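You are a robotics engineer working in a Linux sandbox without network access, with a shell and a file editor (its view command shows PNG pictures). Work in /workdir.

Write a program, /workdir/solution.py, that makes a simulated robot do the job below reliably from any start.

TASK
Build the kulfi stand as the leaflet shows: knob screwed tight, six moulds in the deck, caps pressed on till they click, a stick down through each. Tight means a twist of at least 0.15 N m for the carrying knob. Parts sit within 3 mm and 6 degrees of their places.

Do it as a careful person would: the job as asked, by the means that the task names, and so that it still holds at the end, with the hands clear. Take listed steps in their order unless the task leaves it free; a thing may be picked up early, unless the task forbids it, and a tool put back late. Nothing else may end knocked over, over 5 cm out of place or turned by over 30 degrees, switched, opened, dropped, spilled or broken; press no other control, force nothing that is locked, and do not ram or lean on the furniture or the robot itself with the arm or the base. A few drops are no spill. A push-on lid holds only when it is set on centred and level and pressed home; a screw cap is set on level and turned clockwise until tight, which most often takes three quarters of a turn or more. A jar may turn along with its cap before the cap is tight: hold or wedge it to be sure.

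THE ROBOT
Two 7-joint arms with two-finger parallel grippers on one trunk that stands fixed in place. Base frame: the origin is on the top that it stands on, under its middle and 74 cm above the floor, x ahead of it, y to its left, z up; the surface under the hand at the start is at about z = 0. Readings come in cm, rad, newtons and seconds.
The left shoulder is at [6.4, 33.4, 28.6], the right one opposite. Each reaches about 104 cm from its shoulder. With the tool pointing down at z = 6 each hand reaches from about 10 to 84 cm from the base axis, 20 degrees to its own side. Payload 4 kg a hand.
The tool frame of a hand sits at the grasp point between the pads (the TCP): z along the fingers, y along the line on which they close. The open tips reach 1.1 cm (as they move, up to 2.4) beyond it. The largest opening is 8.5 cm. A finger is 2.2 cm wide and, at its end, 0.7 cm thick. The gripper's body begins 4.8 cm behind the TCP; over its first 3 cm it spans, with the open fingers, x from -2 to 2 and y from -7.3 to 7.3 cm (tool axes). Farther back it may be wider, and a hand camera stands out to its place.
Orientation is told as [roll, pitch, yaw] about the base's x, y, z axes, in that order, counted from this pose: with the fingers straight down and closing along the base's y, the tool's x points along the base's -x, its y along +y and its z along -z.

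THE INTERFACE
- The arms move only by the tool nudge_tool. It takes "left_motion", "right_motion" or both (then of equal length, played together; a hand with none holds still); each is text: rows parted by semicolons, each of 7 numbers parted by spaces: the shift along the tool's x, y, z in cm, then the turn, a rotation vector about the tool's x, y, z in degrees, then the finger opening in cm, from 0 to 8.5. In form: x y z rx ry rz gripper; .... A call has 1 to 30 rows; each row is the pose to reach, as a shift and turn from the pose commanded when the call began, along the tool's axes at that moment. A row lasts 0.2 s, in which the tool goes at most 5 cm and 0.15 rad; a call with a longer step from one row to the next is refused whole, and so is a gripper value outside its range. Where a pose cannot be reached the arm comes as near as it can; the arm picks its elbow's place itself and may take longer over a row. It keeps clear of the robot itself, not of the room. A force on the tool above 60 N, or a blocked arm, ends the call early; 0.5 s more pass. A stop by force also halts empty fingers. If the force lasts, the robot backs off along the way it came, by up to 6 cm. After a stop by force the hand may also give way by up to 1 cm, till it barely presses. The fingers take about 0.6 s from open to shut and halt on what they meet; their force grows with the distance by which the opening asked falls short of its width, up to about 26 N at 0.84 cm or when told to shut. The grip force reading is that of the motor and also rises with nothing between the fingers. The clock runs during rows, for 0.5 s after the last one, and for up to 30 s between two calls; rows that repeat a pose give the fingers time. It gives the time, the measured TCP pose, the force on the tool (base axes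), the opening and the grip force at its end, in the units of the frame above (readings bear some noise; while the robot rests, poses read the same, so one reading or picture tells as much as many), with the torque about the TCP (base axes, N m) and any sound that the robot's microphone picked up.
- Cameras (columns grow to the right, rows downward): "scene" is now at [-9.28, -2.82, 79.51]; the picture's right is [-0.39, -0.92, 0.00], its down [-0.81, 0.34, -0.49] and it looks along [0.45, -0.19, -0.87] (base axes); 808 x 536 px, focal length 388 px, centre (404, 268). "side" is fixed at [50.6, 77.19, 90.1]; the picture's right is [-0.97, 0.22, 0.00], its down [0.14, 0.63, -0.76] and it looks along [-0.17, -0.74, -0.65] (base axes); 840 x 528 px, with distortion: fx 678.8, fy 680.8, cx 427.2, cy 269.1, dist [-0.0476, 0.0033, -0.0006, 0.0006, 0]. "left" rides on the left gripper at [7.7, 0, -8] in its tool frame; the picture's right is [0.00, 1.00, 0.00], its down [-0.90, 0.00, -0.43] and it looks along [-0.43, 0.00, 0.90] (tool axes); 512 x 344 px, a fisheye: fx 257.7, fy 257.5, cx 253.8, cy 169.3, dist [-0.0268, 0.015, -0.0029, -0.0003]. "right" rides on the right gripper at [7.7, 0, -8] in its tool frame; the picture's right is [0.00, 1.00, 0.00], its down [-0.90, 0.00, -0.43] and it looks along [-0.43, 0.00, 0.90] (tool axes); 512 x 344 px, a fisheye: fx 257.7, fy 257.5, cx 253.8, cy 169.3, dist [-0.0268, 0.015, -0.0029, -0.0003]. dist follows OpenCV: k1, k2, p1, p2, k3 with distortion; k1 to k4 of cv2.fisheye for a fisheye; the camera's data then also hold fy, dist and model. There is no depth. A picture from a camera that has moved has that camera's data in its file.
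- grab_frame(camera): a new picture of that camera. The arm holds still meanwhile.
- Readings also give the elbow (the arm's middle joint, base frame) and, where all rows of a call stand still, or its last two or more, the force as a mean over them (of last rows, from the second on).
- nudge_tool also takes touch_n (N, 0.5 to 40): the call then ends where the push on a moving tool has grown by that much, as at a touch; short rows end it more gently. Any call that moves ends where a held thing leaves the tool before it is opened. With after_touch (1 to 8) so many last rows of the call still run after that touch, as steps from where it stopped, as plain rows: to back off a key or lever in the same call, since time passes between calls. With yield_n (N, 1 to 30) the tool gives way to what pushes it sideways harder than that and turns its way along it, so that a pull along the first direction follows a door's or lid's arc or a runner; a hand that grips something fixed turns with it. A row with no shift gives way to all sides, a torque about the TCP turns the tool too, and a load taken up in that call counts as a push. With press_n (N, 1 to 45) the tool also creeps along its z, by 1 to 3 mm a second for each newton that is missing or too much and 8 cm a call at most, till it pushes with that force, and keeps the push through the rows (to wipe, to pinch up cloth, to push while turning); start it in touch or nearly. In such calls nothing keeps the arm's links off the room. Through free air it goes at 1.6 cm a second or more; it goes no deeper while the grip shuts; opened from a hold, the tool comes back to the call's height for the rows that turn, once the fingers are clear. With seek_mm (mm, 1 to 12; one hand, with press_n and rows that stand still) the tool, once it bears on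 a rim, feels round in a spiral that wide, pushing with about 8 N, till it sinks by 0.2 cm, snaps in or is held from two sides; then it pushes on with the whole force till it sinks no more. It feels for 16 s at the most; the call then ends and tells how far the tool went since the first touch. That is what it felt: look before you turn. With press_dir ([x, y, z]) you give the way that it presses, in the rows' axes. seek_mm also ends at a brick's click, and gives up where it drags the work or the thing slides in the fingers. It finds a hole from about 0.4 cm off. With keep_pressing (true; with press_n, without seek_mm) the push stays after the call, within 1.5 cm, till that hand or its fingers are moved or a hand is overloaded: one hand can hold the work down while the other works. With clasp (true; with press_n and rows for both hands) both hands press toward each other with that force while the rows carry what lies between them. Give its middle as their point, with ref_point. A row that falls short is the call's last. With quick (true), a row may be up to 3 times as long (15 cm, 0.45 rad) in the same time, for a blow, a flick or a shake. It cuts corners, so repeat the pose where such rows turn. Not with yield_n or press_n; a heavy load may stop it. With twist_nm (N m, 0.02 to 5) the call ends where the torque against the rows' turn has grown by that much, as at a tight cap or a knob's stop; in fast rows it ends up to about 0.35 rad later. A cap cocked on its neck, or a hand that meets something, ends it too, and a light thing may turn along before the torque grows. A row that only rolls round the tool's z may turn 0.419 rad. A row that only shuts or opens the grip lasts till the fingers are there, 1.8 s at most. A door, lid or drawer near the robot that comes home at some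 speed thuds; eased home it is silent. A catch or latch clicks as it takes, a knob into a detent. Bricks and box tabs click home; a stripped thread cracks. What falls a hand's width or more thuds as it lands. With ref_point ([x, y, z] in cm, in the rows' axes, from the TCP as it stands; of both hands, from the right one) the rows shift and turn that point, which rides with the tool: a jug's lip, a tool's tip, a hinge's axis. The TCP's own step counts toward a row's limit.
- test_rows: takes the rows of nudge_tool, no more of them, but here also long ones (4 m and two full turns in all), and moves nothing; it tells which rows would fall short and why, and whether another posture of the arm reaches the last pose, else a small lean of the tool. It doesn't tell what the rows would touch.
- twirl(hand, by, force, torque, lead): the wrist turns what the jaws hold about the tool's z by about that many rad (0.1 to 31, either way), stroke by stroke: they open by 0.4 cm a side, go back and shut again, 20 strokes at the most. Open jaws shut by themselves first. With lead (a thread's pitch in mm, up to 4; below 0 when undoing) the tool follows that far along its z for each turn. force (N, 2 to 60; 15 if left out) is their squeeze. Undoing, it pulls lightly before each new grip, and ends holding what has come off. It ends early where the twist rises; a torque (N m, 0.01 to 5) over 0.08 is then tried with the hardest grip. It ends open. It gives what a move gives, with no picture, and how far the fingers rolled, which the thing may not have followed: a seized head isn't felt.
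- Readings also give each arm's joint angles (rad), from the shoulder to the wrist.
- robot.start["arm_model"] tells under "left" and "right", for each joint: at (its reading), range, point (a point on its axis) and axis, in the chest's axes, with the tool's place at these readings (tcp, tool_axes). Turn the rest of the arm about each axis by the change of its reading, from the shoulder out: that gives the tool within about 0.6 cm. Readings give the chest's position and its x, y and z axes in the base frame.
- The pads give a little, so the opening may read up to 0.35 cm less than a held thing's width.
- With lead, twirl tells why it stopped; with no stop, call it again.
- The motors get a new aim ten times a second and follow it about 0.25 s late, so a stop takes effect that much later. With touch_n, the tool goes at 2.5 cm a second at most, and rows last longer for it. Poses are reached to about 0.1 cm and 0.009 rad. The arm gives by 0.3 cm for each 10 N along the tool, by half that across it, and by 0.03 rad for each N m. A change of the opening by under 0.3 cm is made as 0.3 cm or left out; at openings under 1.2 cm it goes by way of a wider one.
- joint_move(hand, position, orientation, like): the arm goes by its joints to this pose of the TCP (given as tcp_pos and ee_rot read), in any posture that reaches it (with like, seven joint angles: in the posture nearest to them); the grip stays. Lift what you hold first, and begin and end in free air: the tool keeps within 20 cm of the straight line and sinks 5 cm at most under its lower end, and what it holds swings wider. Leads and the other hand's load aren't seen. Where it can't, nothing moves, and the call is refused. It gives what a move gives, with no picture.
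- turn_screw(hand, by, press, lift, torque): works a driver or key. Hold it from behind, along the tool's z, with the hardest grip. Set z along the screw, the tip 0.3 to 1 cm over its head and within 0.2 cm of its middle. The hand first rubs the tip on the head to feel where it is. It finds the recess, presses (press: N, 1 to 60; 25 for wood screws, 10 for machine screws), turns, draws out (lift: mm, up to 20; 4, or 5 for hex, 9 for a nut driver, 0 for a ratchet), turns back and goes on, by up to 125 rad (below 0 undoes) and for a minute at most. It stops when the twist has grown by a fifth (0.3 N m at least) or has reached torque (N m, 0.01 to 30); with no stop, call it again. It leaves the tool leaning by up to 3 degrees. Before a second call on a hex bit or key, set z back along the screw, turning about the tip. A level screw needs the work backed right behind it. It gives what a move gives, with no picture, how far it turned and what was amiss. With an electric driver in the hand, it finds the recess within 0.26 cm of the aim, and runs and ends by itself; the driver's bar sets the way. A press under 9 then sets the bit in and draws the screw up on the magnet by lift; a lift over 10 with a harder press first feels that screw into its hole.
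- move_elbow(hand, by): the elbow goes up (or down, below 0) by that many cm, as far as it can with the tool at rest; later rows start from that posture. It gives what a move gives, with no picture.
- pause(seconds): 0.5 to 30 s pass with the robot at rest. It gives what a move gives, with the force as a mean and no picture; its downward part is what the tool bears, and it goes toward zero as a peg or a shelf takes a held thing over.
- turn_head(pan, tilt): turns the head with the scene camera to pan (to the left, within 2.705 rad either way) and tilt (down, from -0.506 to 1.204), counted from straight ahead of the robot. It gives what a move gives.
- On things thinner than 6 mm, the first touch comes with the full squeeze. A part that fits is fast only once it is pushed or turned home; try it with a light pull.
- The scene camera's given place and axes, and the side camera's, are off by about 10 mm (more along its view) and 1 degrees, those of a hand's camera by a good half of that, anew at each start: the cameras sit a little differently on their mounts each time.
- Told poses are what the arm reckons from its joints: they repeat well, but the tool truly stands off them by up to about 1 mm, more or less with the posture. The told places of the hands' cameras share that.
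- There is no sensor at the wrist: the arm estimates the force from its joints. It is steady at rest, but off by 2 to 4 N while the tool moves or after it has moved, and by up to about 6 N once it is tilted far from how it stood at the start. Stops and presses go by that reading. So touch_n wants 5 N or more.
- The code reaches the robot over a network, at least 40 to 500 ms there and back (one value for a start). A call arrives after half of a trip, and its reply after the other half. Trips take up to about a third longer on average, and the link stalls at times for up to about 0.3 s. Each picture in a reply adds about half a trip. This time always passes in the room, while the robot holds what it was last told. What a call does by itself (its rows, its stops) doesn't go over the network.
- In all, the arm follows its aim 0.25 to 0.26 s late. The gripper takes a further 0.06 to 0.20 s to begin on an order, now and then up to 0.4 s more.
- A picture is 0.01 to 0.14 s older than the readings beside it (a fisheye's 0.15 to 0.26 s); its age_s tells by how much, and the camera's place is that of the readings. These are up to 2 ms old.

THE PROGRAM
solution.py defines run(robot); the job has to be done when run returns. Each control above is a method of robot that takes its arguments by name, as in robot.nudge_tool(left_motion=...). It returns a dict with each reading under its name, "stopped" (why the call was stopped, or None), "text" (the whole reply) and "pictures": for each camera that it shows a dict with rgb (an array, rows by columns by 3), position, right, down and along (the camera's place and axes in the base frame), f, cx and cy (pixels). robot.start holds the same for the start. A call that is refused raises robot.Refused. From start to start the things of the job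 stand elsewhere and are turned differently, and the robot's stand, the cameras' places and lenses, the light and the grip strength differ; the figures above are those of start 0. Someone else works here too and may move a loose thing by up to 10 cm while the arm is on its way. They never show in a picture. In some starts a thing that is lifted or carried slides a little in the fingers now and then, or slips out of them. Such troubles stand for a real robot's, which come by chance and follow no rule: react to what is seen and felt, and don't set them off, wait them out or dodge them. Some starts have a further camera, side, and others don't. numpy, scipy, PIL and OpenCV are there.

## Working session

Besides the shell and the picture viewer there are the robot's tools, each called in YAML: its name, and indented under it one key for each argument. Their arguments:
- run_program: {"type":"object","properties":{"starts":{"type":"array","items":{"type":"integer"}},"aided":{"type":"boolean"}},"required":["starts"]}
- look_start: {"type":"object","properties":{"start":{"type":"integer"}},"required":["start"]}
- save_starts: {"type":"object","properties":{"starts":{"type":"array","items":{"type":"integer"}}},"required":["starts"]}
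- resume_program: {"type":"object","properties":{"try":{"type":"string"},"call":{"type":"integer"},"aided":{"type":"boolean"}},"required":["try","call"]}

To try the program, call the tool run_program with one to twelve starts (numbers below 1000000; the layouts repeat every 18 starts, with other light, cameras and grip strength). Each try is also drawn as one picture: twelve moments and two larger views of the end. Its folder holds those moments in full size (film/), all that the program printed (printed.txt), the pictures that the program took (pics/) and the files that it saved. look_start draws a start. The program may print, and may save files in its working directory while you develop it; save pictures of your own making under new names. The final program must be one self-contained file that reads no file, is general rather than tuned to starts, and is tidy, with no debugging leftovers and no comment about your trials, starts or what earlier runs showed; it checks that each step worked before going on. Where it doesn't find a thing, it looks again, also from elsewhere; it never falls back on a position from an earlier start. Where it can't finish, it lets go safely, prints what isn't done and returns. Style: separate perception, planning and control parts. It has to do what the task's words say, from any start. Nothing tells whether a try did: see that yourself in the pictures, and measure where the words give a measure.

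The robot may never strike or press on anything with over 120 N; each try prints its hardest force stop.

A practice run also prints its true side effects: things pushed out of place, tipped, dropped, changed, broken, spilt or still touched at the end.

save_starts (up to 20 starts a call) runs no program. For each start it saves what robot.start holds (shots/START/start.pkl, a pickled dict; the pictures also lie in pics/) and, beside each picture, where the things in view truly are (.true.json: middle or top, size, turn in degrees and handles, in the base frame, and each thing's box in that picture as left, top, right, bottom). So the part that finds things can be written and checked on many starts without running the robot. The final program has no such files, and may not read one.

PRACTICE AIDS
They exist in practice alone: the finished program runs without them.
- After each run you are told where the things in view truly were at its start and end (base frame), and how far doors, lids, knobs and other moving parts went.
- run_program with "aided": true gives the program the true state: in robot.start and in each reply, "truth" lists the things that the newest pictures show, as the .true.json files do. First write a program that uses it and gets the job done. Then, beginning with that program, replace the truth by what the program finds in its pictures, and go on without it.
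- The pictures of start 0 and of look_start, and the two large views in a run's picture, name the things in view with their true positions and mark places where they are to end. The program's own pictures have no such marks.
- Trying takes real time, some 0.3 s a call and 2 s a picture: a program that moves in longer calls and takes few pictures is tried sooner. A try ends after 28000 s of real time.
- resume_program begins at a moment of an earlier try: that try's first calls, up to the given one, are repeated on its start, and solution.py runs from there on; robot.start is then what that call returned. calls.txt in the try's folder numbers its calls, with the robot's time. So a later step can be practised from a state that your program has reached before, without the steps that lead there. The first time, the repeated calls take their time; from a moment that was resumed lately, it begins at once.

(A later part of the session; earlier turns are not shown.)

View /workdir/v/a.png

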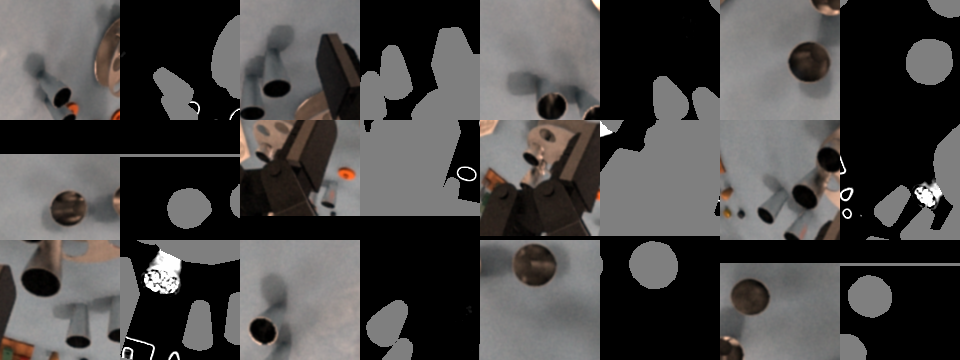

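```bash
cd /workdir && ls && wc -l src/* && cat mk.sh && cat src/a_head.py src/b_see.py
```

```text
base.py
cal_r0.npy
ds.py
e1.py
e2.py
e3.py
ed.py
kin0.py
lg.sh
lib.py
m1.py
m2.py
m3.py
mk.sh
mock.sh
p1.py
p2.py
p3.py
p4.py
picof.py
pics
replay.py
runs
shots
show.py
solution.py
src
src_v1
start0
t_blk.py
t_cal.py
t_col.py
t_find.py
t_gr.py
t_kn.py
t_kn2.py
t_map.py
t_mock.py
t_pics.py
t_plan.py
t_resc.py
t_ring.py
t_sl.py
t_stat.py
t_stray.py
t_tr.py
t_v.py
t_v2.py
t_v3.py
t_v4.py
t_x.py
v
vis0.py
x_drop.py
  187 src/a_head.py
  186 src/b_see.py
  175 src/c_find.py
  127 src/c_stray.py
  301 src/d_scene.py
  404 src/e_plan.py
  171 src/f_control.py
  409 src/g_job.py
   85 src/z_dev.py
   44 src/z_force.txt
 2089 total
#!/bin/bash
# mk.sh [final | force "{'mould': (2,4)}"]
cd /workdir
if [ "$1" = final ]; then cat src/[a-y]_*.py > solution.py; else cat src/[a-z]_*.py > solution.py; fi
if [ "$1" = force ]; then echo "_WHEN = $2" >> solution.py; cat src/z_force.txt >> solution.py; fi
python -c "import ast;ast.parse(open('solution.py').read())" && python -m pyflakes solution.py 2>/dev/null; wc -l solution.py
"""Builds the kulfi stand: deck, knob, six moulds, six caps, six sticks.

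Lengths are in cm, angles in rad, forces in N; places are in the base frame.
The file has four parts: perception, planning, control, and the job that joins them.
"""
from contextlib import suppress
from dataclasses import dataclass, field, replace
from functools import cache
from itertools import chain, islice, product

import cv2
import numpy as np
from scipy.ndimage import distance_transform_edt, map_coordinates, maximum_filter
from scipy.optimize import least_squares
from scipy.spatial.transform import Rotation

UP = np.array([0.0, 0.0, 1.0])
HANDS = ("right", "left")


# ======================================================================================
# The parts and the hand
# ======================================================================================

@dataclass(frozen=True)
class Kind:
    """A kind of part. Heights count from its foot."""
    name: str
    count: int
    radius: float          # its outline is a drum of this radius ...
    low: float             # ... from this height ...
    high: float            # ... to this one
    tiers: tuple           # (radius, top) of the drums that it fills
    width: float = 0.0     # across the place where it is gripped
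    grip: float = 0.0      # height of the TCP when it is gripped
    opening: float = 0.0   # of the fingers round it
    taper: float = 0.0     # by which the radius of the first drum shrinks toward the foot

    @property
    def height(self):
        return max(top for _, top in self.tiers)

    @property
    def length(self):
        """Of the first drum."""
        return self.tiers[0][1]

    def radius_at(self, height):
        return self.tiers[0][0] - self.taper * (1 - height / self.length)


BASE = Kind("base", 1, 9.2, 0.0, 0.6, ((9.2, 0.6), (1.1, 8.8)))
DECK = Kind("deck", 1, 9.2, 0.0, 0.3, ((9.2, 0.3), (1.15, 2.2)), 2.27, 2.9, 4.5)
KNOB = Kind("knob", 1, 1.45, 0.3, 2.65, ((1.5, 2.8),), 3.0, 3.1, 4.8)
MOULD = Kind("mould", 6, 2.15, 8.5, 8.5, ((2.2, 8.5),), 4.3, 8.7, 6.0, taper=0.93)
CAP = Kind("cap", 6, 2.47, 0.0, 1.0, ((2.5, 1.0), (0.8, 2.0)), 1.57, 3.55, 3.6)
BLOCK = Kind("block", 1, 8.1, 0.0, 4.0, ((1.9, 4.0),))
STICK = Kind("stick", 6, 0.3, 0.0, 13.5, ((0.3, 13.5),), 0.58, 13.2, 2.4)

HOLE_RADIUS, HOLE_RING = 1.925, 6.58
BLOCK_HALF = np.array([4.0, 7.0])
BLOCK_HOLES = np.array(list(product((-2.0, 2.0), (-4.5, 0.0, 4.5))))
STICK_FOOT, STICK_TOP = 0.6, 14.1

# Height of a part's foot where it first meets the stand, and where it is home.
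ENTRY = {DECK: 8.8, KNOB: 8.8, MOULD: 5.7, CAP: 9.0, STICK: 10.3}
HOME = {DECK: 5.4, KNOB: 7.6, MOULD: 0.6, CAP: 8.3, STICK: 1.0}
TIGHT = 0.15

# The robot's pedestals and mast as upright drums: x, y, radius, top.
MAST = (-0.5, 0.0)
TRUNK = np.array([(6.0, -33.0, 5.0, 40.0), (6.0, 33.0, 5.0, 40.0), (*MAST, 4.5, 80.0)])


class Trouble(Exception):
    """A step has not worked and may be tried again."""


class Hopeless(Exception):
    """The job can't go on."""


def wrap(angle, period=2 * np.pi):
    return (angle + period / 2) % period - period / 2


def unit(angle):
    return np.stack([np.cos(angle), np.sin(angle)], axis=-1)


def normed(vectors):
    return vectors / (np.linalg.norm(vectors, axis=-1, keepdims=True) + 1e-12)


def turned(points, angle):
    """Points of the plane, turned about the origin."""
    c, s = np.cos(angle), np.sin(angle)
    return np.asarray(points, float) @ np.array([[c, s], [-s, c]])


def at_height(xy, z):
    xy = np.asarray(xy, float)
    return np.concatenate([xy, np.broadcast_to(z, xy.shape[:-1])[..., None]], axis=-1)


def distance(a, b):
    return float(np.linalg.norm(np.asarray(a)[:2] - np.asarray(b)[:2]))


def hole_offsets(yaw):
    return HOLE_RING * unit(yaw + np.arange(6) * np.pi / 3)


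def tip_reach(opening):
    """How far the fingertips stand beyond the TCP."""
    return 2.4 - 5.7 * (1 - np.cos(np.arcsin((opening / 2 - 0.62) / 5.7)))


def finger_boxes(opening):
    """Boxes (low corner, high corner, tool frame) round the pads and links of both fingers."""
    inner, tip = opening / 2, tip_reach(opening)
    one = [((-1.1, inner, tip - 2.0), (1.1, inner + 0.8, tip)),
           ((-1.1, inner, tip - 3.8), (1.1, inner + 1.5, tip - 2.0)),
           ((-2.0, inner, tip - 6.0), (2.0, inner + 3.1, tip - 3.8)),
           ((-2.0, 0.0, -9.0), (2.0, 6.2 + opening / 7.7, tip - 6.0))]
    other = [((a[0], -b[1], a[2]), (b[0], -a[1], b[2])) for a, b in one]
    return one + other


def box_points(box, spacing):
    axes = [np.linspace(a, b, int(np.ceil((b - a) / spacing)) + 1) for a, b in zip(*box)]
    return np.array(list(product(*axes)))


@dataclass
class Pose:
    """Place of the TCP and the tool's axes as columns."""
    pos: np.ndarray
    axes: np.ndarray

    @staticmethod
    def pointing(pos, heading, lean=0.0):
        """Fingers down with the camera's side toward heading, then leant toward that side."""
        turn = Rotation.from_euler("ZXY", [heading, np.pi, lean])
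        return Pose(np.array(pos, float), turn.as_matrix())

    @property
    def heading(self):
        return float(np.arctan2(self.axes[0, 1], -self.axes[1, 1]))

    @property
    def lean(self):
        return float(np.arctan2(self.axes[2, 0], -self.axes[2, 2]))

    def shifted(self, by):
        return Pose(self.pos + by, self.axes)

    def levelled(self):
        return Pose.pointing(self.pos, self.heading)

    def raised(self, by):
        return self.shifted(by * UP)

    def turn_to(self, other):
        """The rotation vector, about the own axes, that leads to another pose."""
        return Rotation.from_matrix(self.axes.T @ other.axes).as_rotvec()

    def toward(self, other, share):
        turn = Rotation.from_rotvec(share * self.turn_to(other)).as_matrix()
        return Pose(self.pos + share * (other.pos - self.pos), self.axes @ turn)

    def line_to(self, other, step=4.0):
        """Evenly spaced poses up to another one, each within a row's reach of the last."""
        steps = max(np.linalg.norm(other.pos - self.pos) / step, np.linalg.norm(self.turn_to(other)) / 0.13)
        count = max(int(np.ceil(steps)), 1)
        return [self.toward(other, k / count) for k in range(1, count + 1)]

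    def at(self, xy=None, z=None):
        xy = self.pos[:2] if xy is None else xy
        return Pose(at_height(xy, self.pos[2] if z is None else z), self.axes)

    def place(self, points):
        return self.pos + np.asarray(points) @ self.axes.T

    def local(self, points):
        return (np.asarray(points) - self.pos) @ self.axes


# ======================================================================================
# Perception
# ======================================================================================

class Eye:
    """What is learnt about one hand camera: how it sits on its mount and how it shows the table."""

    def __init__(self):
        self.mount = np.zeros(6)
        self.table_colours = []

    def table_colour(self, rgb):
        """The table is the bluest thing in view; its colour is the reference for all others."""
        pixels = cv2.blur(rgb, (5, 5))[::4, ::4].reshape(-1, 3)
        pixels = pixels[pixels.mean(axis=1) > 0.6 * np.median(pixels)]
        redness = pixels[:, 0] / (pixels[:, 2] + 1)
        if len(self.table_colours) < 9:
            self.table_colours.append(np.median(pixels[redness < np.percentile(redness, 25)], axis=0))
        return np.median(self.table_colours, axis=0)

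    def calibrate(self, groups):
        """Finds the mount's error that makes the rays of each group of sightings meet."""
        groups = [g for g in groups if len(g) > 1 and any(s.lens.eye is self for s in g)]
        if not groups:
            return
        used = [s for group in groups for s in group]
        index = np.repeat(np.arange(len(groups)), [len(group) for group in groups])
        own = np.array([s.lens.eye is self for s in used])
        origins = np.array([s.lens.told.pos for s in used])
        axes = np.array([s.lens.told.axes for s in used])
        rays = np.array([s.ray for s in used])
        heights = np.array([s.z for s in used])
        places = np.array([s.xy for s in used])
        weight = 1 / (np.array([s.error for s in used]) + np.where(own, 0.0, 0.4))

        def residuals(mount):
            origin = origins + axes @ mount[:3]
            ray = np.einsum("nij,nj->ni", axes, Rotation.from_rotvec(mount[3:]).apply(rays))
            hits = origin[:, :2] + ray[:, :2] * ((heights - origin[:, 2]) / ray[:, 2])[:, None]
            hits = np.where(own[:, None], hits, places)
            mean = np.stack([np.bincount(index, weight ** 2 * h) for h in hits.T], axis=1)
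            mean /= np.bincount(index, weight ** 2)[:, None]
            misses = (hits - mean[index]) * weight[:, None]
            return np.concatenate([misses.ravel(), mount[:3] / 0.8, mount[3:] / 0.015])

        for loss, scale in (("soft_l1", 2.0), ("cauchy", 1.5)):
            self.mount = least_squares(residuals, self.mount, loss=loss, f_scale=scale,
                                       x_scale=[1, 1, 1, 0.02, 0.02, 0.02]).x


class Lens:
    """The geometry of one fisheye picture."""

    def __init__(self, picture, eye):
        u, _, vt = np.linalg.svd(np.array([picture["right"], picture["down"], picture["along"]]).T)
        self.told = Pose(np.array(picture["position"], float), u @ vt)
        self.focal = np.array([picture["f"], picture["fy"]])
        self.centre = np.array([picture["cx"], picture["cy"]])
        self.bend = [*np.asarray(picture["dist"])[3::-1], 1.0]
        self.eye = eye

    @property
    def pose(self):
        turn = Rotation.from_rotvec(self.eye.mount[3:]).as_matrix()
        return Pose(self.told.place(self.eye.mount[:3]), self.told.axes @ turn)

    def project(self, points):
        local = self.pose.local(points)
        off_axis = np.maximum(np.hypot(local[..., 0], local[..., 1]), 1e-9)
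        angle = np.minimum(np.arctan2(off_axis, local[..., 2]), 1.6)
        bent = angle * np.polyval(self.bend, angle ** 2)
        return self.centre + self.focal * local[..., :2] * (bent / off_axis)[..., None]

    def blank(self, image, points, margin=6):
        """Sets the part of an image to 0 that a convex body covers."""
        hull = cv2.convexHull(self.project(points).astype(np.int32))
        cv2.fillConvexPoly(image, hull, 0)
        cv2.polylines(image, [hull], True, 0, margin)


class View:
    """A hand camera's picture in colours relative to the table, without the fingers."""

    RIM = 1.07

    def __init__(self, picture, eye, tool, opening):
        self.lens = Lens(picture, eye)
        self.tool = tool
        rgb = np.asarray(picture["rgb"], np.float32)
        self.image = cv2.GaussianBlur(rgb / eye.table_colour(rgb).astype(np.float32), (0, 0), 0.8)
        rows, columns = np.indices(rgb.shape[:2])
        off_centre = np.linalg.norm((np.dstack([columns, rows]) - self.lens.centre) / self.lens.focal, axis=2)
        self.valid = (off_centre < self.RIM).astype(np.uint8)
        self.valid = cv2.erode(self.valid, np.ones((7, 7), np.uint8), borderValue=0)
        for box in finger_boxes(opening):
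            self.hide(tool.place(box_points(box, 2.0)))

    def hide(self, points):
        self.lens.blank(self.valid, points)

    def covers(self, point):
        """Whether a point is in the picture and is seen steeply enough."""
        eye = self.lens.pose.pos
        return distance(eye, point) < 1.3 * (eye[2] - point[2]) and self.sample(point[None, None])[1].item()

    @property
    def middle(self):
        """The middle of what the picture shows of the table."""
        eye = self.lens.pose.pos
        return eye[:2] - 0.3 * eye[2] * unit(self.tool.heading)

    def sample(self, points):
        """Colours at a two-dimensional array of points, and whether each is in view."""
        pixels = self.lens.project(points).astype(np.float32)
        colours = cv2.remap(self.image, pixels, None, cv2.INTER_CUBIC, borderMode=cv2.BORDER_REPLICATE)
        return np.maximum(colours, 0), cv2.remap(self.valid, pixels, None, cv2.INTER_NEAREST) > 0


def warmth(colours):
    """0 for the table, about 0.4 for grey and black, 1 for wood and 1.6 for the caps."""
    return np.log((colours[..., 0] + 0.05) / (colours[..., 2] + 0.04))


def is_table(colours):
    green = np.log((colours[..., 1] + 0.05) / (colours[..., 2] + 0.05))
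    return (warmth(colours) < 0.16) & (green < 0.1) & (colours.mean(axis=-1) > 0.3)


class Plan:
    """A view redrawn from straight above, true to scale at one height."""

    def __init__(self, view, z, centre, half, coarse=False):
        eye = view.lens.pose.pos
        drop = eye[2] - z
        self.step = 0.5 if coarse else float(np.clip(np.hypot(drop, distance(eye, centre)) / 200, 0.1, 0.22))
        self.ticks = np.arange(-half, half, self.step)
        self.xy = np.asarray(centre) + np.dstack(np.meshgrid(self.ticks, self.ticks, indexing="ij"))
        self.colours, self.valid = view.sample(at_height(self.xy, z))
        self.valid &= np.linalg.norm(self.xy - eye[:2], axis=2) < 1.35 * drop
        self.warmth = warmth(self.colours)
        self.light = self.colours.mean(axis=2)

    def kernel(self, radius):
        ticks = np.arange(-int(radius / self.step) - 1, int(radius / self.step) + 2) * self.step
        x, y = np.meshgrid(ticks, ticks, indexing="ij")
        return np.hypot(x, y), np.arctan2(y, x)

    @staticmethod
    def spread(values, kernel):
        return cv2.filter2D(values.astype(np.float32), -1, kernel.astype(np.float32),
                            borderType=cv2.BORDER_CONSTANT)

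    def average(self, values, kernel):
        """The mean of what is seen under a kernel; what isn't seen counts as table."""
        return self.spread(values * self.valid, kernel / kernel.sum())

    def edge_field(self):
        """Doubled direction of the edges, of length near 1 wherever there is an edge at all."""
        logs = cv2.GaussianBlur(np.log(self.colours + 0.1), (0, 0), 0.8)
        gx, gy = np.gradient(logs, axis=(0, 1))
        power = (gx ** 2 + gy ** 2).sum(axis=2)
        floor = 5 * np.median(power[self.valid]) if self.valid.any() else 1.0
        scale = self.valid / (power + floor + 1e-9)
        return (gx ** 2 - gy ** 2).sum(axis=2) * scale, 2 * (gx * gy).sum(axis=2) * scale

    def rings(self, radius):
        """For each cell, the share of a circle round it that runs along edges."""
        across, along = self.edge_field()
        span, angle = self.kernel(radius + 3 * self.step)
        ring = np.exp(-0.5 * ((span - radius) / (0.8 * self.step)) ** 2)
        ring /= ring.sum()
        return self.spread(across, ring * np.cos(2 * angle)) + self.spread(along, ring * np.sin(2 * angle))

    def band(self, cell, inner, outer, values):
        """The values seen between two radii round a cell."""
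        reach = int(outer / self.step) + 1
        near = tuple(slice(max(c - reach, 0), c + reach + 1) for c in cell)
        span = np.linalg.norm(self.xy[near] - self.xy[cell], axis=2)
        return values[near][self.valid[near] & (span >= inner) & (span <= outer)]

    def peaks(self, score, least, apart):
        top = maximum_filter(score, int(2 * apart / self.step) | 1)
        cells = [tuple(c) for c in np.argwhere((score == top) & (score > least))]
        return sorted(cells, key=lambda c: -score[c])
```

```bash
cd /workdir && cat src/c_find.py src/c_stray.py
```

```text
@dataclass
class Sighting:
    """One fit of a thing's outline. It is kept as a ray, so it profits from later calibration."""
    kind: Kind
    lens: Lens
    ray: np.ndarray
    z: float
    yaw: float
    growth: float
    support: float
    seen: float
    pixel: float

    @property
    def xy(self):
        pose = self.lens.pose
        way = pose.axes @ self.ray
        return (pose.pos + way * (self.z - pose.pos[2]) / way[2])[:2]

    @property
    def error(self):
        stretch = self.ray @ self.ray / (self.lens.told.pos[2] - self.z)
        return (0.03 + 0.0015 * stretch) / self.seen

    @property
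    def good(self):
        """The outline has the right size, give or take the blur, and lies on edges nearly all round."""
        least = {DECK: 0.45, KNOB: 0.58, BLOCK: 0.6}.get(self.kind, 0.7)
        slack = 0.08 + 0.02 * self.kind.radius
        return self.support > least and -2.2 * self.pixel - slack < self.growth < self.pixel + slack


def drum_outline(radius, count, centre=(0.0, 0.0), hollow=False):
    """Points, outward normals and the side on which the material lies."""
    normals = unit(np.arange(count) * 2 * np.pi / count)
    return centre + radius * normals, -normals if hollow else normals


def outline_of(kind):
    """Points of a kind's outline about its middle, and their normals away from the material."""
    if kind is BLOCK:
        points, normals = [], []
        for axis, side in product((0, 1), (-1, 1)):
            edge = np.zeros((int(5 * BLOCK_HALF[1 - axis]), 2))
            edge[:, 1 - axis] = np.linspace(-0.9, 0.9, len(edge)) * BLOCK_HALF[1 - axis]
            edge[:, axis] = side * BLOCK_HALF[axis]
            points.append(edge)
            normals.append(np.tile(side * np.eye(2)[axis], (len(edge), 1)))
        return np.vstack(points), np.vstack(normals)
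    drums = [drum_outline(kind.radius, 160 if kind.radius > 5 else 72)]
    if kind is DECK:
        drums += [drum_outline(HOLE_RADIUS, 40, centre, hollow=True) for centre in hole_offsets(0.0)]
    return np.vstack([d[0] for d in drums]), np.vstack([d[1] for d in drums])


def edge_strength(kind, slope):
    """How well a change of colour, going outward, suits the outline of a kind."""
    bluer, brighter = slope @ [-0.6, 0.0, 1.0], slope.mean(axis=-1)
    if kind in (CAP, BLOCK):
        return bluer
    if kind is MOULD:
        return brighter
    if kind is KNOB:
        return np.maximum(bluer, brighter)
    return np.linalg.norm(slope, axis=-1)


def fit_outline(view, kind, xy, foot=0.0, yaw=0.0, slack=0.5):
    """Lays the outline of a kind onto the edges near a guess. None if too little of it is in view."""
    points, normals = outline_of(kind)
    eye = view.lens.pose.pos
    middle = foot + (kind.low + kind.high) / 2
    pixel = np.linalg.norm(at_height(xy, middle) - eye) / view.lens.focal[0]
    state = np.array([*xy, yaw, 0.0])
    for reach in (max(slack, 3 * pixel), max(slack / 2, 2.5 * pixel), 2.2 * pixel, 2.2 * pixel):
        arms, outward = turned(points, state[2]), turned(normals, state[2])
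        rim = state[:2] + arms + state[3] * outward
        far_side = ((rim - eye[:2]) * outward).sum(axis=1) > 0
        steps = np.linspace(-reach, reach, int(6 * reach / pixel) | 1)
        probes = at_height(rim[:, None] + steps[:, None] * outward[:, None],
                           foot + np.where(far_side, kind.high, kind.low)[:, None])
        colours, valid = view.sample(probes)
        valid = valid.all(axis=1)
        if kind is CAP:
            valid &= warmth(colours[:, -1]) < 1.2
        if valid.mean() < 0.3:
            return None
        strength = edge_strength(kind, np.gradient(colours, steps, axis=1)) * pixel
        best = strength.argmax(axis=1)
        peak = strength.max(axis=1)
        ridge = np.maximum(strength - 0.7 * peak[:, None], 0) * (abs(steps - steps[best, None]) < 1.5 * pixel)
        shift = (ridge * steps).sum(axis=1) / (ridge.sum(axis=1) + 1e-9)
        usable = valid & (peak > 0.02) & (best > 0) & (best < len(steps) - 1)
        turning = arms[:, 0] * outward[:, 1] - arms[:, 1] * outward[:, 0]
        design = np.column_stack([outward, turning, np.ones(len(rim))])
        weight = usable.astype(float)
        for scale in np.geomspace(reach, 0.4 * pixel, 6):
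            change = np.linalg.solve((design.T * weight) @ design + np.diag([0.01, 0.01, 0.01, 0.3]),
                                     (design.T * weight) @ shift)
            miss = shift - design @ change
            weight = usable / (1 + (miss / scale) ** 2)
        state += change
    support = (usable & (abs(miss) < 0.8 * pixel + 0.02)).sum() / valid.sum()
    ray = view.lens.pose.local(at_height(state[:2], middle))
    return Sighting(kind, view.lens, ray, middle, state[2], state[3], support, valid.mean(), pixel)


def middle_of(values):
    return np.median(values) if len(values) else np.nan


def guess_caps(plan):
    for cell in plan.peaks(plan.rings(CAP.radius), 0.35, 2.0):
        if middle_of(plan.band(cell, 0.9, 2.1, plan.warmth)) > 1.15 and \
                middle_of(plan.band(cell, 2.9, 3.6, plan.warmth)) < 0.7:
            yield plan.xy[cell], 0.0


def guess_moulds(plan):
    for cell in plan.peaks(plan.rings(MOULD.radius), 0.35, 2.0):
        if middle_of(plan.band(cell, 0.0, 1.8, plan.light)) < 0.6 and \
                0.1 < middle_of(plan.band(cell, 0.0, 1.8, plan.warmth)) < 0.75:
            yield plan.xy[cell], 0.0


def guess_knobs(plan):
    span, _ = plan.kernel(3.2)
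    inside, outside = span < 1.4, (span > 2.2) & (span < 3.2)
    shade = np.log(plan.light + 0.1) - 1.5 * np.clip(plan.warmth, 0, 0.35)
    score = plan.average(shade, outside) - plan.average(shade, inside)
    for cell in plan.peaks(score * plan.valid, 0.45, 2.0):
        if 0.15 < middle_of(plan.band(cell, 0.0, 1.2, plan.warmth)) < 0.6:
            yield plan.xy[cell], 0.0


def guess_discs(plan, holed):
    """The base and the deck are equally large; the deck has six holes."""
    rim, holes = plan.rings(BASE.radius), plan.rings(HOLE_RADIUS)
    yaws = np.radians(np.arange(0, 60, 2))
    for cell in plan.peaks(rim, 0.25, 3.0)[:6]:
        cells = np.array(cell) + np.array([hole_offsets(yaw) for yaw in yaws]) / plan.step
        score = map_coordinates(holes, np.moveaxis(cells, -1, 0), order=1).mean(axis=1)
        if holed == (score.max() > 0.2) and 0.15 < middle_of(plan.band(cell, 2.0, 8.5, plan.warmth)) < 0.6:
            yield plan.xy[cell], yaws[score.argmax()] * holed


def guess_blocks(plan):
    wood = (plan.warmth > 0.7) & (plan.warmth < 1.35)
    span, angle = plan.kernel(11.0)
    yaws = np.radians(np.arange(-90, 90, 6))
    scores = []
    for yaw in yaws:
        beyond = (abs(span[..., None] * unit(angle - yaw)) - BLOCK_HALF).max(axis=2)
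        scores.append(plan.average(wood, beyond < 0) - plan.average(wood, (beyond > 0.5) & (beyond < 2.5)))
    scores = np.array(scores)
    for cell in plan.peaks(scores.max(axis=0) * plan.valid, 0.5, 6.0):
        yield plan.xy[cell], yaws[scores[:, cell[0], cell[1]].argmax()]


GUESSES = {CAP: guess_caps, MOULD: guess_moulds, KNOB: guess_knobs, BLOCK: guess_blocks,
           BASE: lambda plan: guess_discs(plan, False), DECK: lambda plan: guess_discs(plan, True)}


def find(view, kind, centre, half, foot=0.0):
    """All upright things of a kind whose middle lies within half of centre."""
    coarse = kind is BLOCK
    plan = Plan(view, foot + (kind.low + kind.high) / 2, centre, half + kind.radius + 1.5, coarse)
    found = []
    for xy, yaw in GUESSES[kind](plan):
        fit = fit_outline(view, kind, xy, foot, yaw, slack=1.2 if coarse else 0.5)
        if fit and fit.good and fit.seen > 0.5 and all(distance(fit.xy, other.xy) > 1.0 for other in found):
            found.append(fit)
    return found



def ramp(values, low, high):
    """-1 at low and beyond, 1 at high and beyond."""
    return np.clip(2 * (values - low) / (high - low) - 1, -1, 1)


def likeness(kind, colours):
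    """From -1 to 1: how well colours suit a stick, a cap or a lying mould."""
    warm, red = warmth(colours), np.log((colours[..., 0] + 0.05) / (colours[..., 1] + 0.05))
    if kind is MOULD:
        return np.minimum(ramp(warm, 0.1, 0.28), ramp(warm, 0.8, 0.6))
    if kind is CAP:
        return np.minimum(ramp(warm, 0.7, 1.1), ramp(red, 0.45, 0.65))
    return np.minimum(ramp(warm, 0.42, 0.66), ramp(maximum_filter(red, 3), 0.7, 0.55))


class Trail:
    """Where some views show the colour of a kind, leaving out what known things account for."""

    INSET = {STICK: 0.0, CAP: 0.05, MOULD: 0.25}   # the flanks of a mould mirror the table
    LOOKALIKES = {STICK: (STICK, BLOCK), CAP: (CAP, BLOCK), MOULD: (BASE, DECK, KNOB, MOULD)}

    def __init__(self, kind, views, known, ground):
        self.kind, self.lenses = kind, [view.lens for view in views]
        self.colour, self.specks = [], []
        for view in views:
            seen = view.valid.copy()
            for thing in known:
                if thing.kind in self.LOOKALIKES[kind]:
                    view.lens.blank(seen, thing.hull(), 3)
            if kind is MOULD:
                seen &= ground.bare_in(view)
            self.colour.append(likeness(kind, view.image) * seen)
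            red = view.image[..., 0] + 0.02
            self.specks.append(1 - red / cv2.morphologyEx(red, cv2.MORPH_CLOSE, np.ones((11, 11), np.uint8)))

    def read(self, maps, k, points):
        columns, rows = np.moveaxis(self.lenses[k].project(points).round().astype(int), -1, 0)
        height, width = maps[k].shape
        return maps[k][rows.clip(0, height - 1), columns.clip(0, width - 1)]

    def cloud(self, spots):
        """The points over some spots that have the colour in most of the views that show them."""
        points = np.vstack([at_height(spots, z) for z in np.arange(0.3, 13.0, 0.4)])
        pro, contra = np.zeros(len(points)), np.zeros(len(points))
        for k in range(len(self.lenses)):
            votes = self.read(self.colour, k, points)
            pro, contra = pro + np.maximum(votes, 0), contra + np.maximum(-votes, 0)
            possible = contra < pro + 1.5
            points, pro, contra = points[possible], pro[possible], contra[possible]
        return points[pro - 2 * contra > 1.5]

    def silhouettes(self, eye, middles, axes):
        """For many poses: points of the outline seen from the eye, their normals, and the length that each stands for."""
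        kind, axes = self.kind, axes[:, None]
        sight = normed(middles - eye)[:, None]
        side = normed(np.cross(axes, sight) + 1e-9)
        ahead, facing = np.cross(sight, side), (axes * sight).sum(axis=2, keepdims=True)
        bulge = np.cross(side, axes) * -np.sign(facing)
        heights = (np.arange(0.5, 1.5 * kind.length) / np.ceil(1.5 * kind.length - 0.5) * kind.length)[:, None]
        points, normals, lengths = [], [], []
        for sign, end in ((-1, 0.0), (1, kind.length)):
            points.append((heights - kind.length / 2) * axes + sign * kind.radius_at(heights) * side)
            normals.append(sign * side + 0 * heights)
            lengths.append(np.sqrt(1.0001 - facing ** 2) * kind.length / len(heights) + 0 * heights)
            count = int(4 * kind.radius_at(end))
            across, out = unit(np.arange(0.5, count) * np.pi / count).T[..., None]
            points.append(sign * kind.length / 2 * axes + kind.radius_at(end) * (across * side + sign * out * bulge))
            tangent = across * abs(facing) * side + sign * out * ahead
            normals.append(normed(tangent))
            lengths.append(np.linalg.norm(tangent, axis=2, keepdims=True) * kind.radius_at(end) * np.pi / count)
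        points, normals = middles[:, None] + np.hstack(points), np.hstack(normals)
        return points - self.INSET[kind] * normals, normals, np.hstack(lengths)[..., 0]

    def score(self, middles, axes):
        """For many poses: near 1 where the colour fills the outline and ends at it.

        A mould more likely lies than stands, and a cap more likely is level than not.
        The faces of a cap are told apart by its dark hole, which on one face is up in the boss.
        """
        total, shown = np.zeros(len(middles)), np.zeros(len(middles))
        for k, lens in enumerate(self.lenses):
            eye = lens.pose.pos
            points, normals, lengths = self.silhouettes(eye, middles, axes)
            shares = lengths / lengths.sum(axis=1, keepdims=True) / 2
            for reach in (0.2, 0.6):
                inside = self.read(self.colour, k, points - min(reach, self.kind.radius) * normals)
                outside = self.read(self.colour, k, points + reach * normals)
                total += (shares * (2 * inside - outside) / 3).sum(axis=1)
                shown += (shares * (inside != 0)).sum(axis=1)
            if self.kind is MOULD:
                total -= 0.2 * axes[:, 2] ** 2
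            if self.kind is CAP:
                boss_seen = ((eye - middles) * axes).sum(axis=1, keepdims=True) > 0
                total += 0.4 * self.read(self.specks, k, middles + np.where(boss_seen, 1.4, 0.35) * axes)
                total -= 0.05 * np.hypot(axes[:, 0], axes[:, 1])
        return total / (0.7 * shown + 0.3 * len(self.lenses))

    def follow(self, spots):
        """The pose over some spots that suits the views best, as its score, middle and axis; or None."""
        cloud, kind, random = self.cloud(spots), self.kind, np.random.default_rng(0)
        if len(cloud) < 8:
            return None
        pairs = cloud[random.integers(len(cloud), size=(2, 60000))]
        spans = np.linalg.norm(pairs[0] - pairs[1], axis=1) / max(kind.length, 2 * kind.radius)
        pairs = pairs[:, np.argsort(np.maximum(abs(spans - 0.65), 0.35), kind="stable")[:1500]]
        middles, axes = pairs.mean(axis=0), normed(pairs[0] - pairs[1] + 1e-6)
        if kind is CAP:
            axes = normed(random.normal(size=axes.shape) * [1, 1, 6])
        for spread in np.geomspace(0.6, 0.03, 24):
            best = np.argsort(-self.score(middles, axes))[:max(int(60 * spread), 8)]
            parents = np.resize(best, 240)
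            noise = spread * random.normal(size=(240, 7)) * (np.arange(240) >= len(best))[:, None]
            middles = middles[parents] + noise[:, :3] + 0.25 * kind.length * noise[:, 3:4] * axes[parents]
            axes = normed(axes[parents] + 2.5 * noise[:, 4:] / max(kind.length, 2 * kind.radius))
            axes[-16:] *= -1
        scores = self.score(middles, axes)
        best = scores.argmax()
        return scores[best], middles[best], axes[best]

    def stick_stands(self, hole):
        """Whether a stick rises from a hole, straight or a little askew."""
        slants = at_height(list(product(np.linspace(-0.06, 0.06, 5), repeat=2)), 1.0)
        points = hole + slants[:, None] * np.linspace(0.1, 0.95, 12)[:, None] * (STICK_TOP - hole[2])
        votes = np.hstack([self.read(self.colour, k, points) for k in range(len(self.lenses))])
        return (votes.sum(axis=1) / ((votes != 0).sum(axis=1) + 4)).max() > 0.25
```

```bash
cd /workdir && cat src/d_scene.py
```

```text
@dataclass(eq=False)
class Thing:
    """A part where it is thought to be. Its riders go along when it moves."""
    kind: Kind
    xy: np.ndarray
    yaw: float = 0.0
    foot: float = 0.0
    built: bool = False
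    merit: float = 0.0
    riders: list = field(default_factory=list)
    axis: np.ndarray = field(default_factory=UP.copy)
    astray: bool = False

    def point(self, height):
        """The point of its axis at a height over its foot."""
        return at_height(self.xy, self.foot) + np.multiply.outer(height, self.axis)

    @property
    def top(self):
        """The middle of the outline's upper edge."""
        return self.point(self.kind.high)

    @property
    def middle(self):
        return self.point(self.kind.length / 2)

    @property
    def tilt(self):
        return float(np.arccos(np.clip(self.axis[2], -1, 1)))

    def holes(self):
        """The places on it that take a further part."""
        if self.kind is BLOCK:
            return self.xy + turned(BLOCK_HOLES, self.yaw)
        return self.xy + hole_offsets(self.yaw) if self.kind is DECK else self.xy[None]

    def free_holes(self):
        return [xy for xy in self.holes() if all(distance(xy, rider.xy) > 2.0 for rider in self.riders)]

    def move(self, xy, turn=0.0):
        for rider in self.riders:
            rider.move(xy + turned(rider.xy - self.xy, turn))
        self.xy, self.yaw = xy, self.yaw + turn

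    def take(self, sightings):
        """Moves to where some sightings agree that it is."""
        weight = np.array([s.error for s in sightings]) ** -2
        period = np.pi if self.kind is BLOCK else np.pi / 3
        turn = np.average([wrap(s.yaw - self.yaw, period) for s in sightings], weights=weight)
        self.move(np.average([s.xy for s in sightings], axis=0, weights=weight),
                  turn if self.kind in (BLOCK, DECK) else 0.0)

    def seen_in(self, view, slack=0.4):
        """The sighting of this thing about where it is thought to be, or None."""
        turns = np.linspace(-0.32, 0.32, 9) if self.kind is DECK else [0.0]
        fits = [fit_outline(view, self.kind, self.xy, self.foot, self.yaw + turn, slack) for turn in turns]
        fits = [fit for fit in fits if fit and fit.good and distance(fit.xy, self.xy) < 1.5 * slack]
        return max(fits, key=lambda fit: fit.support, default=None)

    def gone_from(self, view):
        """Whether the view shows bare table where this thing should be."""
        spots = self.xy + 0.6 * self.kind.radius * unit(np.arange(12) * np.pi / 6)
        colours, valid = view.sample(at_height(spots, self.top[2])[None])
        return (is_table(colours) & valid).mean() > 0.4

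    def drums(self):
        """Rows of x, y, radius and top of upright drums that together fill the thing."""
        if self.tilt > 0.15:
            heights = np.linspace(0, self.kind.height, int(self.kind.height) + 1)
            radii = self.kind.radius_at(heights)
            x, y, z = self.point(heights).T
            return np.column_stack([x, y, np.maximum(radii, 0.6), z + radii * np.hypot(*self.axis[:2])])
        middles = [self.xy]
        if self.kind is BLOCK:
            middles = self.xy + turned(list(product((-2.7, 0, 2.7), np.linspace(-5.7, 5.7, 5))), self.yaw)
        return np.array([(*xy, radius, self.foot + top) for xy in middles for radius, top in self.kind.tiers])

    def gap_to(self, xy):
        drums = self.drums()
        return (np.linalg.norm(np.asarray(xy)[..., None, :] - drums[:, :2], axis=-1) - drums[:, 2]).min(axis=-1)

    def hull(self):
        """Points round the thing."""
        if self.kind is BLOCK:
            corners = self.xy + turned(BLOCK_HALF * list(product((-1, 1), repeat=2)), self.yaw)
            return np.vstack([at_height(corners, z) for z in (0.0, BLOCK.height)])
        ring = unit(np.arange(16) * np.pi / 8) @ np.linalg.svd([self.axis])[2][1:]
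        drums = [(self.kind.radius_at(z), z) for z in np.linspace(0, self.kind.length, int(self.kind.length / 2) + 2)]
        return np.vstack([self.point(z) + radius * ring for radius, z in drums + list(self.kind.tiers[1:])])


def stray(kind, middle, axis):
    """A part that has fallen. Ends that are nearly down on the table are taken to lie on it."""
    heights = np.array([0.0, kind.length])
    ends = middle + np.outer(heights - kind.length / 2, axis)
    if kind is CAP:
        ends[:, 2] -= min(ends[0, 2], 0.0)
    else:
        resting = kind.radius_at(heights) * np.hypot(*axis[:2])
        ends[:, 2] = np.where(ends[:, 2] < resting + 0.35, resting, ends[:, 2])
    thing = Thing(kind, ends[0, :2], foot=ends[0, 2], axis=normed(ends[1] - ends[0]), astray=True)
    return Thing(kind, middle[:2]) if kind is CAP and thing.tilt < 0.3 and thing.foot < 0.3 else thing


def grouped(sightings):
    groups = []
    for sighting in sorted(sightings, key=lambda s: s.error):
        near = [g for g in groups if g[0].kind is sighting.kind and distance(g[0].xy, sighting.xy) < 2.0]
        if near:
            near[0].append(sighting)
        else:
            groups.append([sighting])
    return groups


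def agreeing(thing, views):
    """The sightings of a thing, if most of the views that should show it do. Sets its merit."""
    fits = [fit_outline(view, thing.kind, thing.xy, thing.foot, thing.yaw, 0.4)
            for view in views if view.covers(thing.top)]
    fits = [fit for fit in fits if fit and fit.seen > 0.6]
    good = [fit for fit in fits if fit.good and distance(fit.xy, thing.xy) < 3 * fit.error + 0.2]
    thing.merit = sum(fit.support for fit in good) / (len(fits) + 1)
    return good if len(good) >= max(2, 0.4 * len(fits)) else []


class Ground:
    """Where bare table has been seen, on a grid of 1 cm."""

    CORNER, SHAPE = np.array([-15.0, -115.0]), (105, 200)

    def __init__(self):
        self.xy = self.CORNER + np.moveaxis(np.indices(self.SHAPE), 0, -1)
        self.votes, self.looks = np.zeros(self.SHAPE), np.zeros(self.SHAPE)
        self.under_parts = np.zeros(self.SHAPE, bool)
        self.room = np.full(self.SHAPE, -20.0)
        self.far_edge = np.inf

    def add(self, views, things):
        for view in views:
            eye = view.lens.pose.pos
            colours, valid = view.sample(at_height(self.xy, 0.0))
            valid &= np.linalg.norm(self.xy - eye[:2], axis=2) < 1.3 * eye[2]
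            self.votes += valid & is_table(colours)
            self.looks += valid
        for thing in things:
            self.under_parts |= thing.gap_to(self.xy) < 1.5
        bare = (self.votes > 0.2 * self.looks) | self.under_parts
        bare = cv2.medianBlur(bare.astype(np.uint8), 3) > 0
        self.room = np.where(bare, distance_transform_edt(bare) - 0.5, 0.5 - distance_transform_edt(~bare))
        self.far_edge = np.percentile((self.xy[..., 0] * bare).max(axis=0)[bare.any(axis=0)], 90)

    def bare_in(self, view):
        """The part of a picture in which nothing but table and parts should show."""
        mask = np.zeros_like(view.valid)
        for ring in cv2.findContours((self.room > 1.0).astype(np.uint8), cv2.RETR_EXTERNAL, cv2.CHAIN_APPROX_NONE)[0]:
            edge = at_height(self.CORNER + ring[:, 0, ::-1], 0.0)
            cv2.fillPoly(mask, [view.lens.project(edge).astype(np.int32)], 1)
        for x, y, radius, _ in TRUNK:
            view.lens.blank(mask, box_points(((x - radius, y - radius, 0), (x + radius, y + radius, 22)), 5.0))
        return mask

    def room_at(self, xy):
        """The distance to the edge of the bare table; below 0 beyond it."""
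        return map_coordinates(self.room, (xy - self.CORNER).T, order=1, mode="nearest")


class Scene:
    """What is known of the table: the parts on it and the bare places."""

    SOUGHT = (DECK, BASE, BLOCK, MOULD, CAP, KNOB)

    def __init__(self):
        self.things = []
        self.ground = Ground()
        self.groups = []

    def loose(self, kind):
        return [t for t in self.things if t.kind is kind and not t.built]

    def built(self, kind):
        return [t for t in self.things if t.kind is kind and t.built]

    def missing(self):
        return [kind for kind in (*self.SOUGHT, STICK) if len(self.loose(kind) + self.built(kind)) < kind.count]

    def has_room_for(self, kind, xy, instead_of=None):
        """Whether a thing of this kind could stand at xy without being inside another."""
        core = 0.7 * min(kind.radius, 4.0)
        return all(t.gap_to(xy) > core for t in self.things if t is not instead_of and t.kind is not STICK)

    def calibrate(self, views, groups):
        for eye in dict.fromkeys(view.lens.eye for view in views):
            eye.calibrate(self.groups + groups)

    def discover(self, kind, views):
        """Adds the missing things of a kind that stand on the table in some views; returns them with their sightings."""
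        candidates, kept = [], []
        for group in grouped(s for view in views for s in find(view, kind, view.middle, 32)):
            thing = Thing(kind, group[0].xy, group[0].yaw)
            thing.take(group)
            candidates.append((thing, agreeing(thing, views)))
        for thing, sightings in sorted(candidates, key=lambda pair: -pair[0].merit):
            if sightings and kind in self.missing() and self.has_room_for(kind, thing.xy):
                self.things.append(thing)
                kept.append((thing, sightings))
        return kept

    def chart(self, views):
        """Finds all loose parts anew in the views of a survey."""
        rough = grouped(s for view in views for kind in (MOULD, CAP) for s in find(view, kind, view.middle, 32))
        self.calibrate(views, rough)
        known = {t.kind: t for t in self.loose(BLOCK) + self.loose(BASE)}
        self.things = [t for t in self.things if t.built or t.kind is STICK and not t.astray]
        kept = [pair for kind in self.SOUGHT for pair in self.discover(kind, views)]
        self.calibrate(views, [sightings for _, sightings in kept])
        for thing, sightings in kept:
            if thing.kind in known:
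                self.things[self.things.index(thing)] = thing = known[thing.kind]
            thing.take(sightings)
        if not self.loose(STICK) and not self.built(STICK):
            for block in self.loose(BLOCK):
                for xy in block.free_holes():
                    self.add(Thing(STICK, xy, foot=STICK_FOOT), block)
        self.ground.add(views, self.things)
        return [sightings for _, sightings in kept]

    def refine(self, views):
        """Learns a camera's mount, and the places of the parts, from several close views."""
        found = [(t, agreeing(t, views)) for t in self.things if t.kind is not STICK and not t.astray]
        found = [(thing, sightings) for thing, sightings in found if sightings]
        self.groups += [sightings for _, sightings in found]
        self.calibrate(views, [])
        for thing, sightings in found:
            thing.take(sightings)

    def find_again(self, thing, view):
        """Looks round a thing's place for one like it that isn't known yet, and takes that for it."""
        found = [s for s in find(view, thing.kind, thing.xy, 13.0, thing.foot)
                 if thing.kind is DECK or self.has_room_for(thing.kind, s.xy, instead_of=thing)]
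        if found:
            thing.take([min(found, key=lambda s: distance(s.xy, thing.xy))])
        return bool(found)

    def refresh(self, view):
        """Follows loose parts that have been moved since they were last seen."""
        for thing in self.things:
            if thing.kind is not STICK and not thing.built and not thing.astray and view.covers(thing.top) \
                    and thing.gone_from(view) and not thing.seen_in(view):
                self.find_again(thing, view)

    def confirm(self, thing, view):
        """Whether a view shows a thing about in its place. The place is put right by it."""
        if thing.kind is STICK:
            others = [t for t in self.things if t is not thing]
            return Trail(STICK, [view], others, self.ground).stick_stands(at_height(thing.xy, ENTRY[STICK]))
        fit = thing.seen_in(view)
        if fit:
            thing.take([fit])
        return bool(fit)

    def recognise(self, kind, views):
        """Looks for a missing part upright on the table, back in the block or home on the stand."""
        if kind is STICK:
            trail = Trail(STICK, views, self.things, self.ground)
            for holder in self.loose(BLOCK) + self.built(CAP):
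                for xy in holder.free_holes():
                    if trail.stick_stands(at_height(xy, holder.foot + holder.kind.height)):
                        foot = HOME[STICK] if holder.built else STICK_FOOT
                        return self.add(Thing(STICK, xy, foot=foot, built=holder.built), holder)
        elif kind is not CAP:
            for deck in self.built(DECK) if kind is MOULD else []:
                for xy in deck.free_holes():
                    mould = Thing(MOULD, xy, foot=HOME[MOULD], built=True)
                    if agreeing(mould, views):
                        return self.add(mould, deck)
            for thing, _ in self.discover(kind, views):
                return thing
        return None

    def track(self, kind, views, centre=(0.0, 0.0), reach=np.inf):
        """The fallen part of a kind that some views show within reach of centre, or None."""
        if kind not in Trail.LOOKALIKES:
            return None
        spots = Ground.CORNER + 0.4 * np.indices([int(size / 0.4) for size in Ground.SHAPE]).reshape(2, -1).T
        spots = spots[(self.ground.room_at(spots) > -1.0) & (np.linalg.norm(spots - centre, axis=1) < reach)]
        fit = Trail(kind, views, self.things, self.ground).follow(spots)
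        return stray(kind, *fit[1:]) if fit and fit[0] > 0.45 else None

    def add(self, thing, onto=None):
        self.things.append(thing)
        if onto:
            onto.riders.append(thing)
        return thing

    def remove(self, thing):
        self.things.remove(thing)
        for other in self.things:
            if thing in other.riders:
                other.riders.remove(thing)
```

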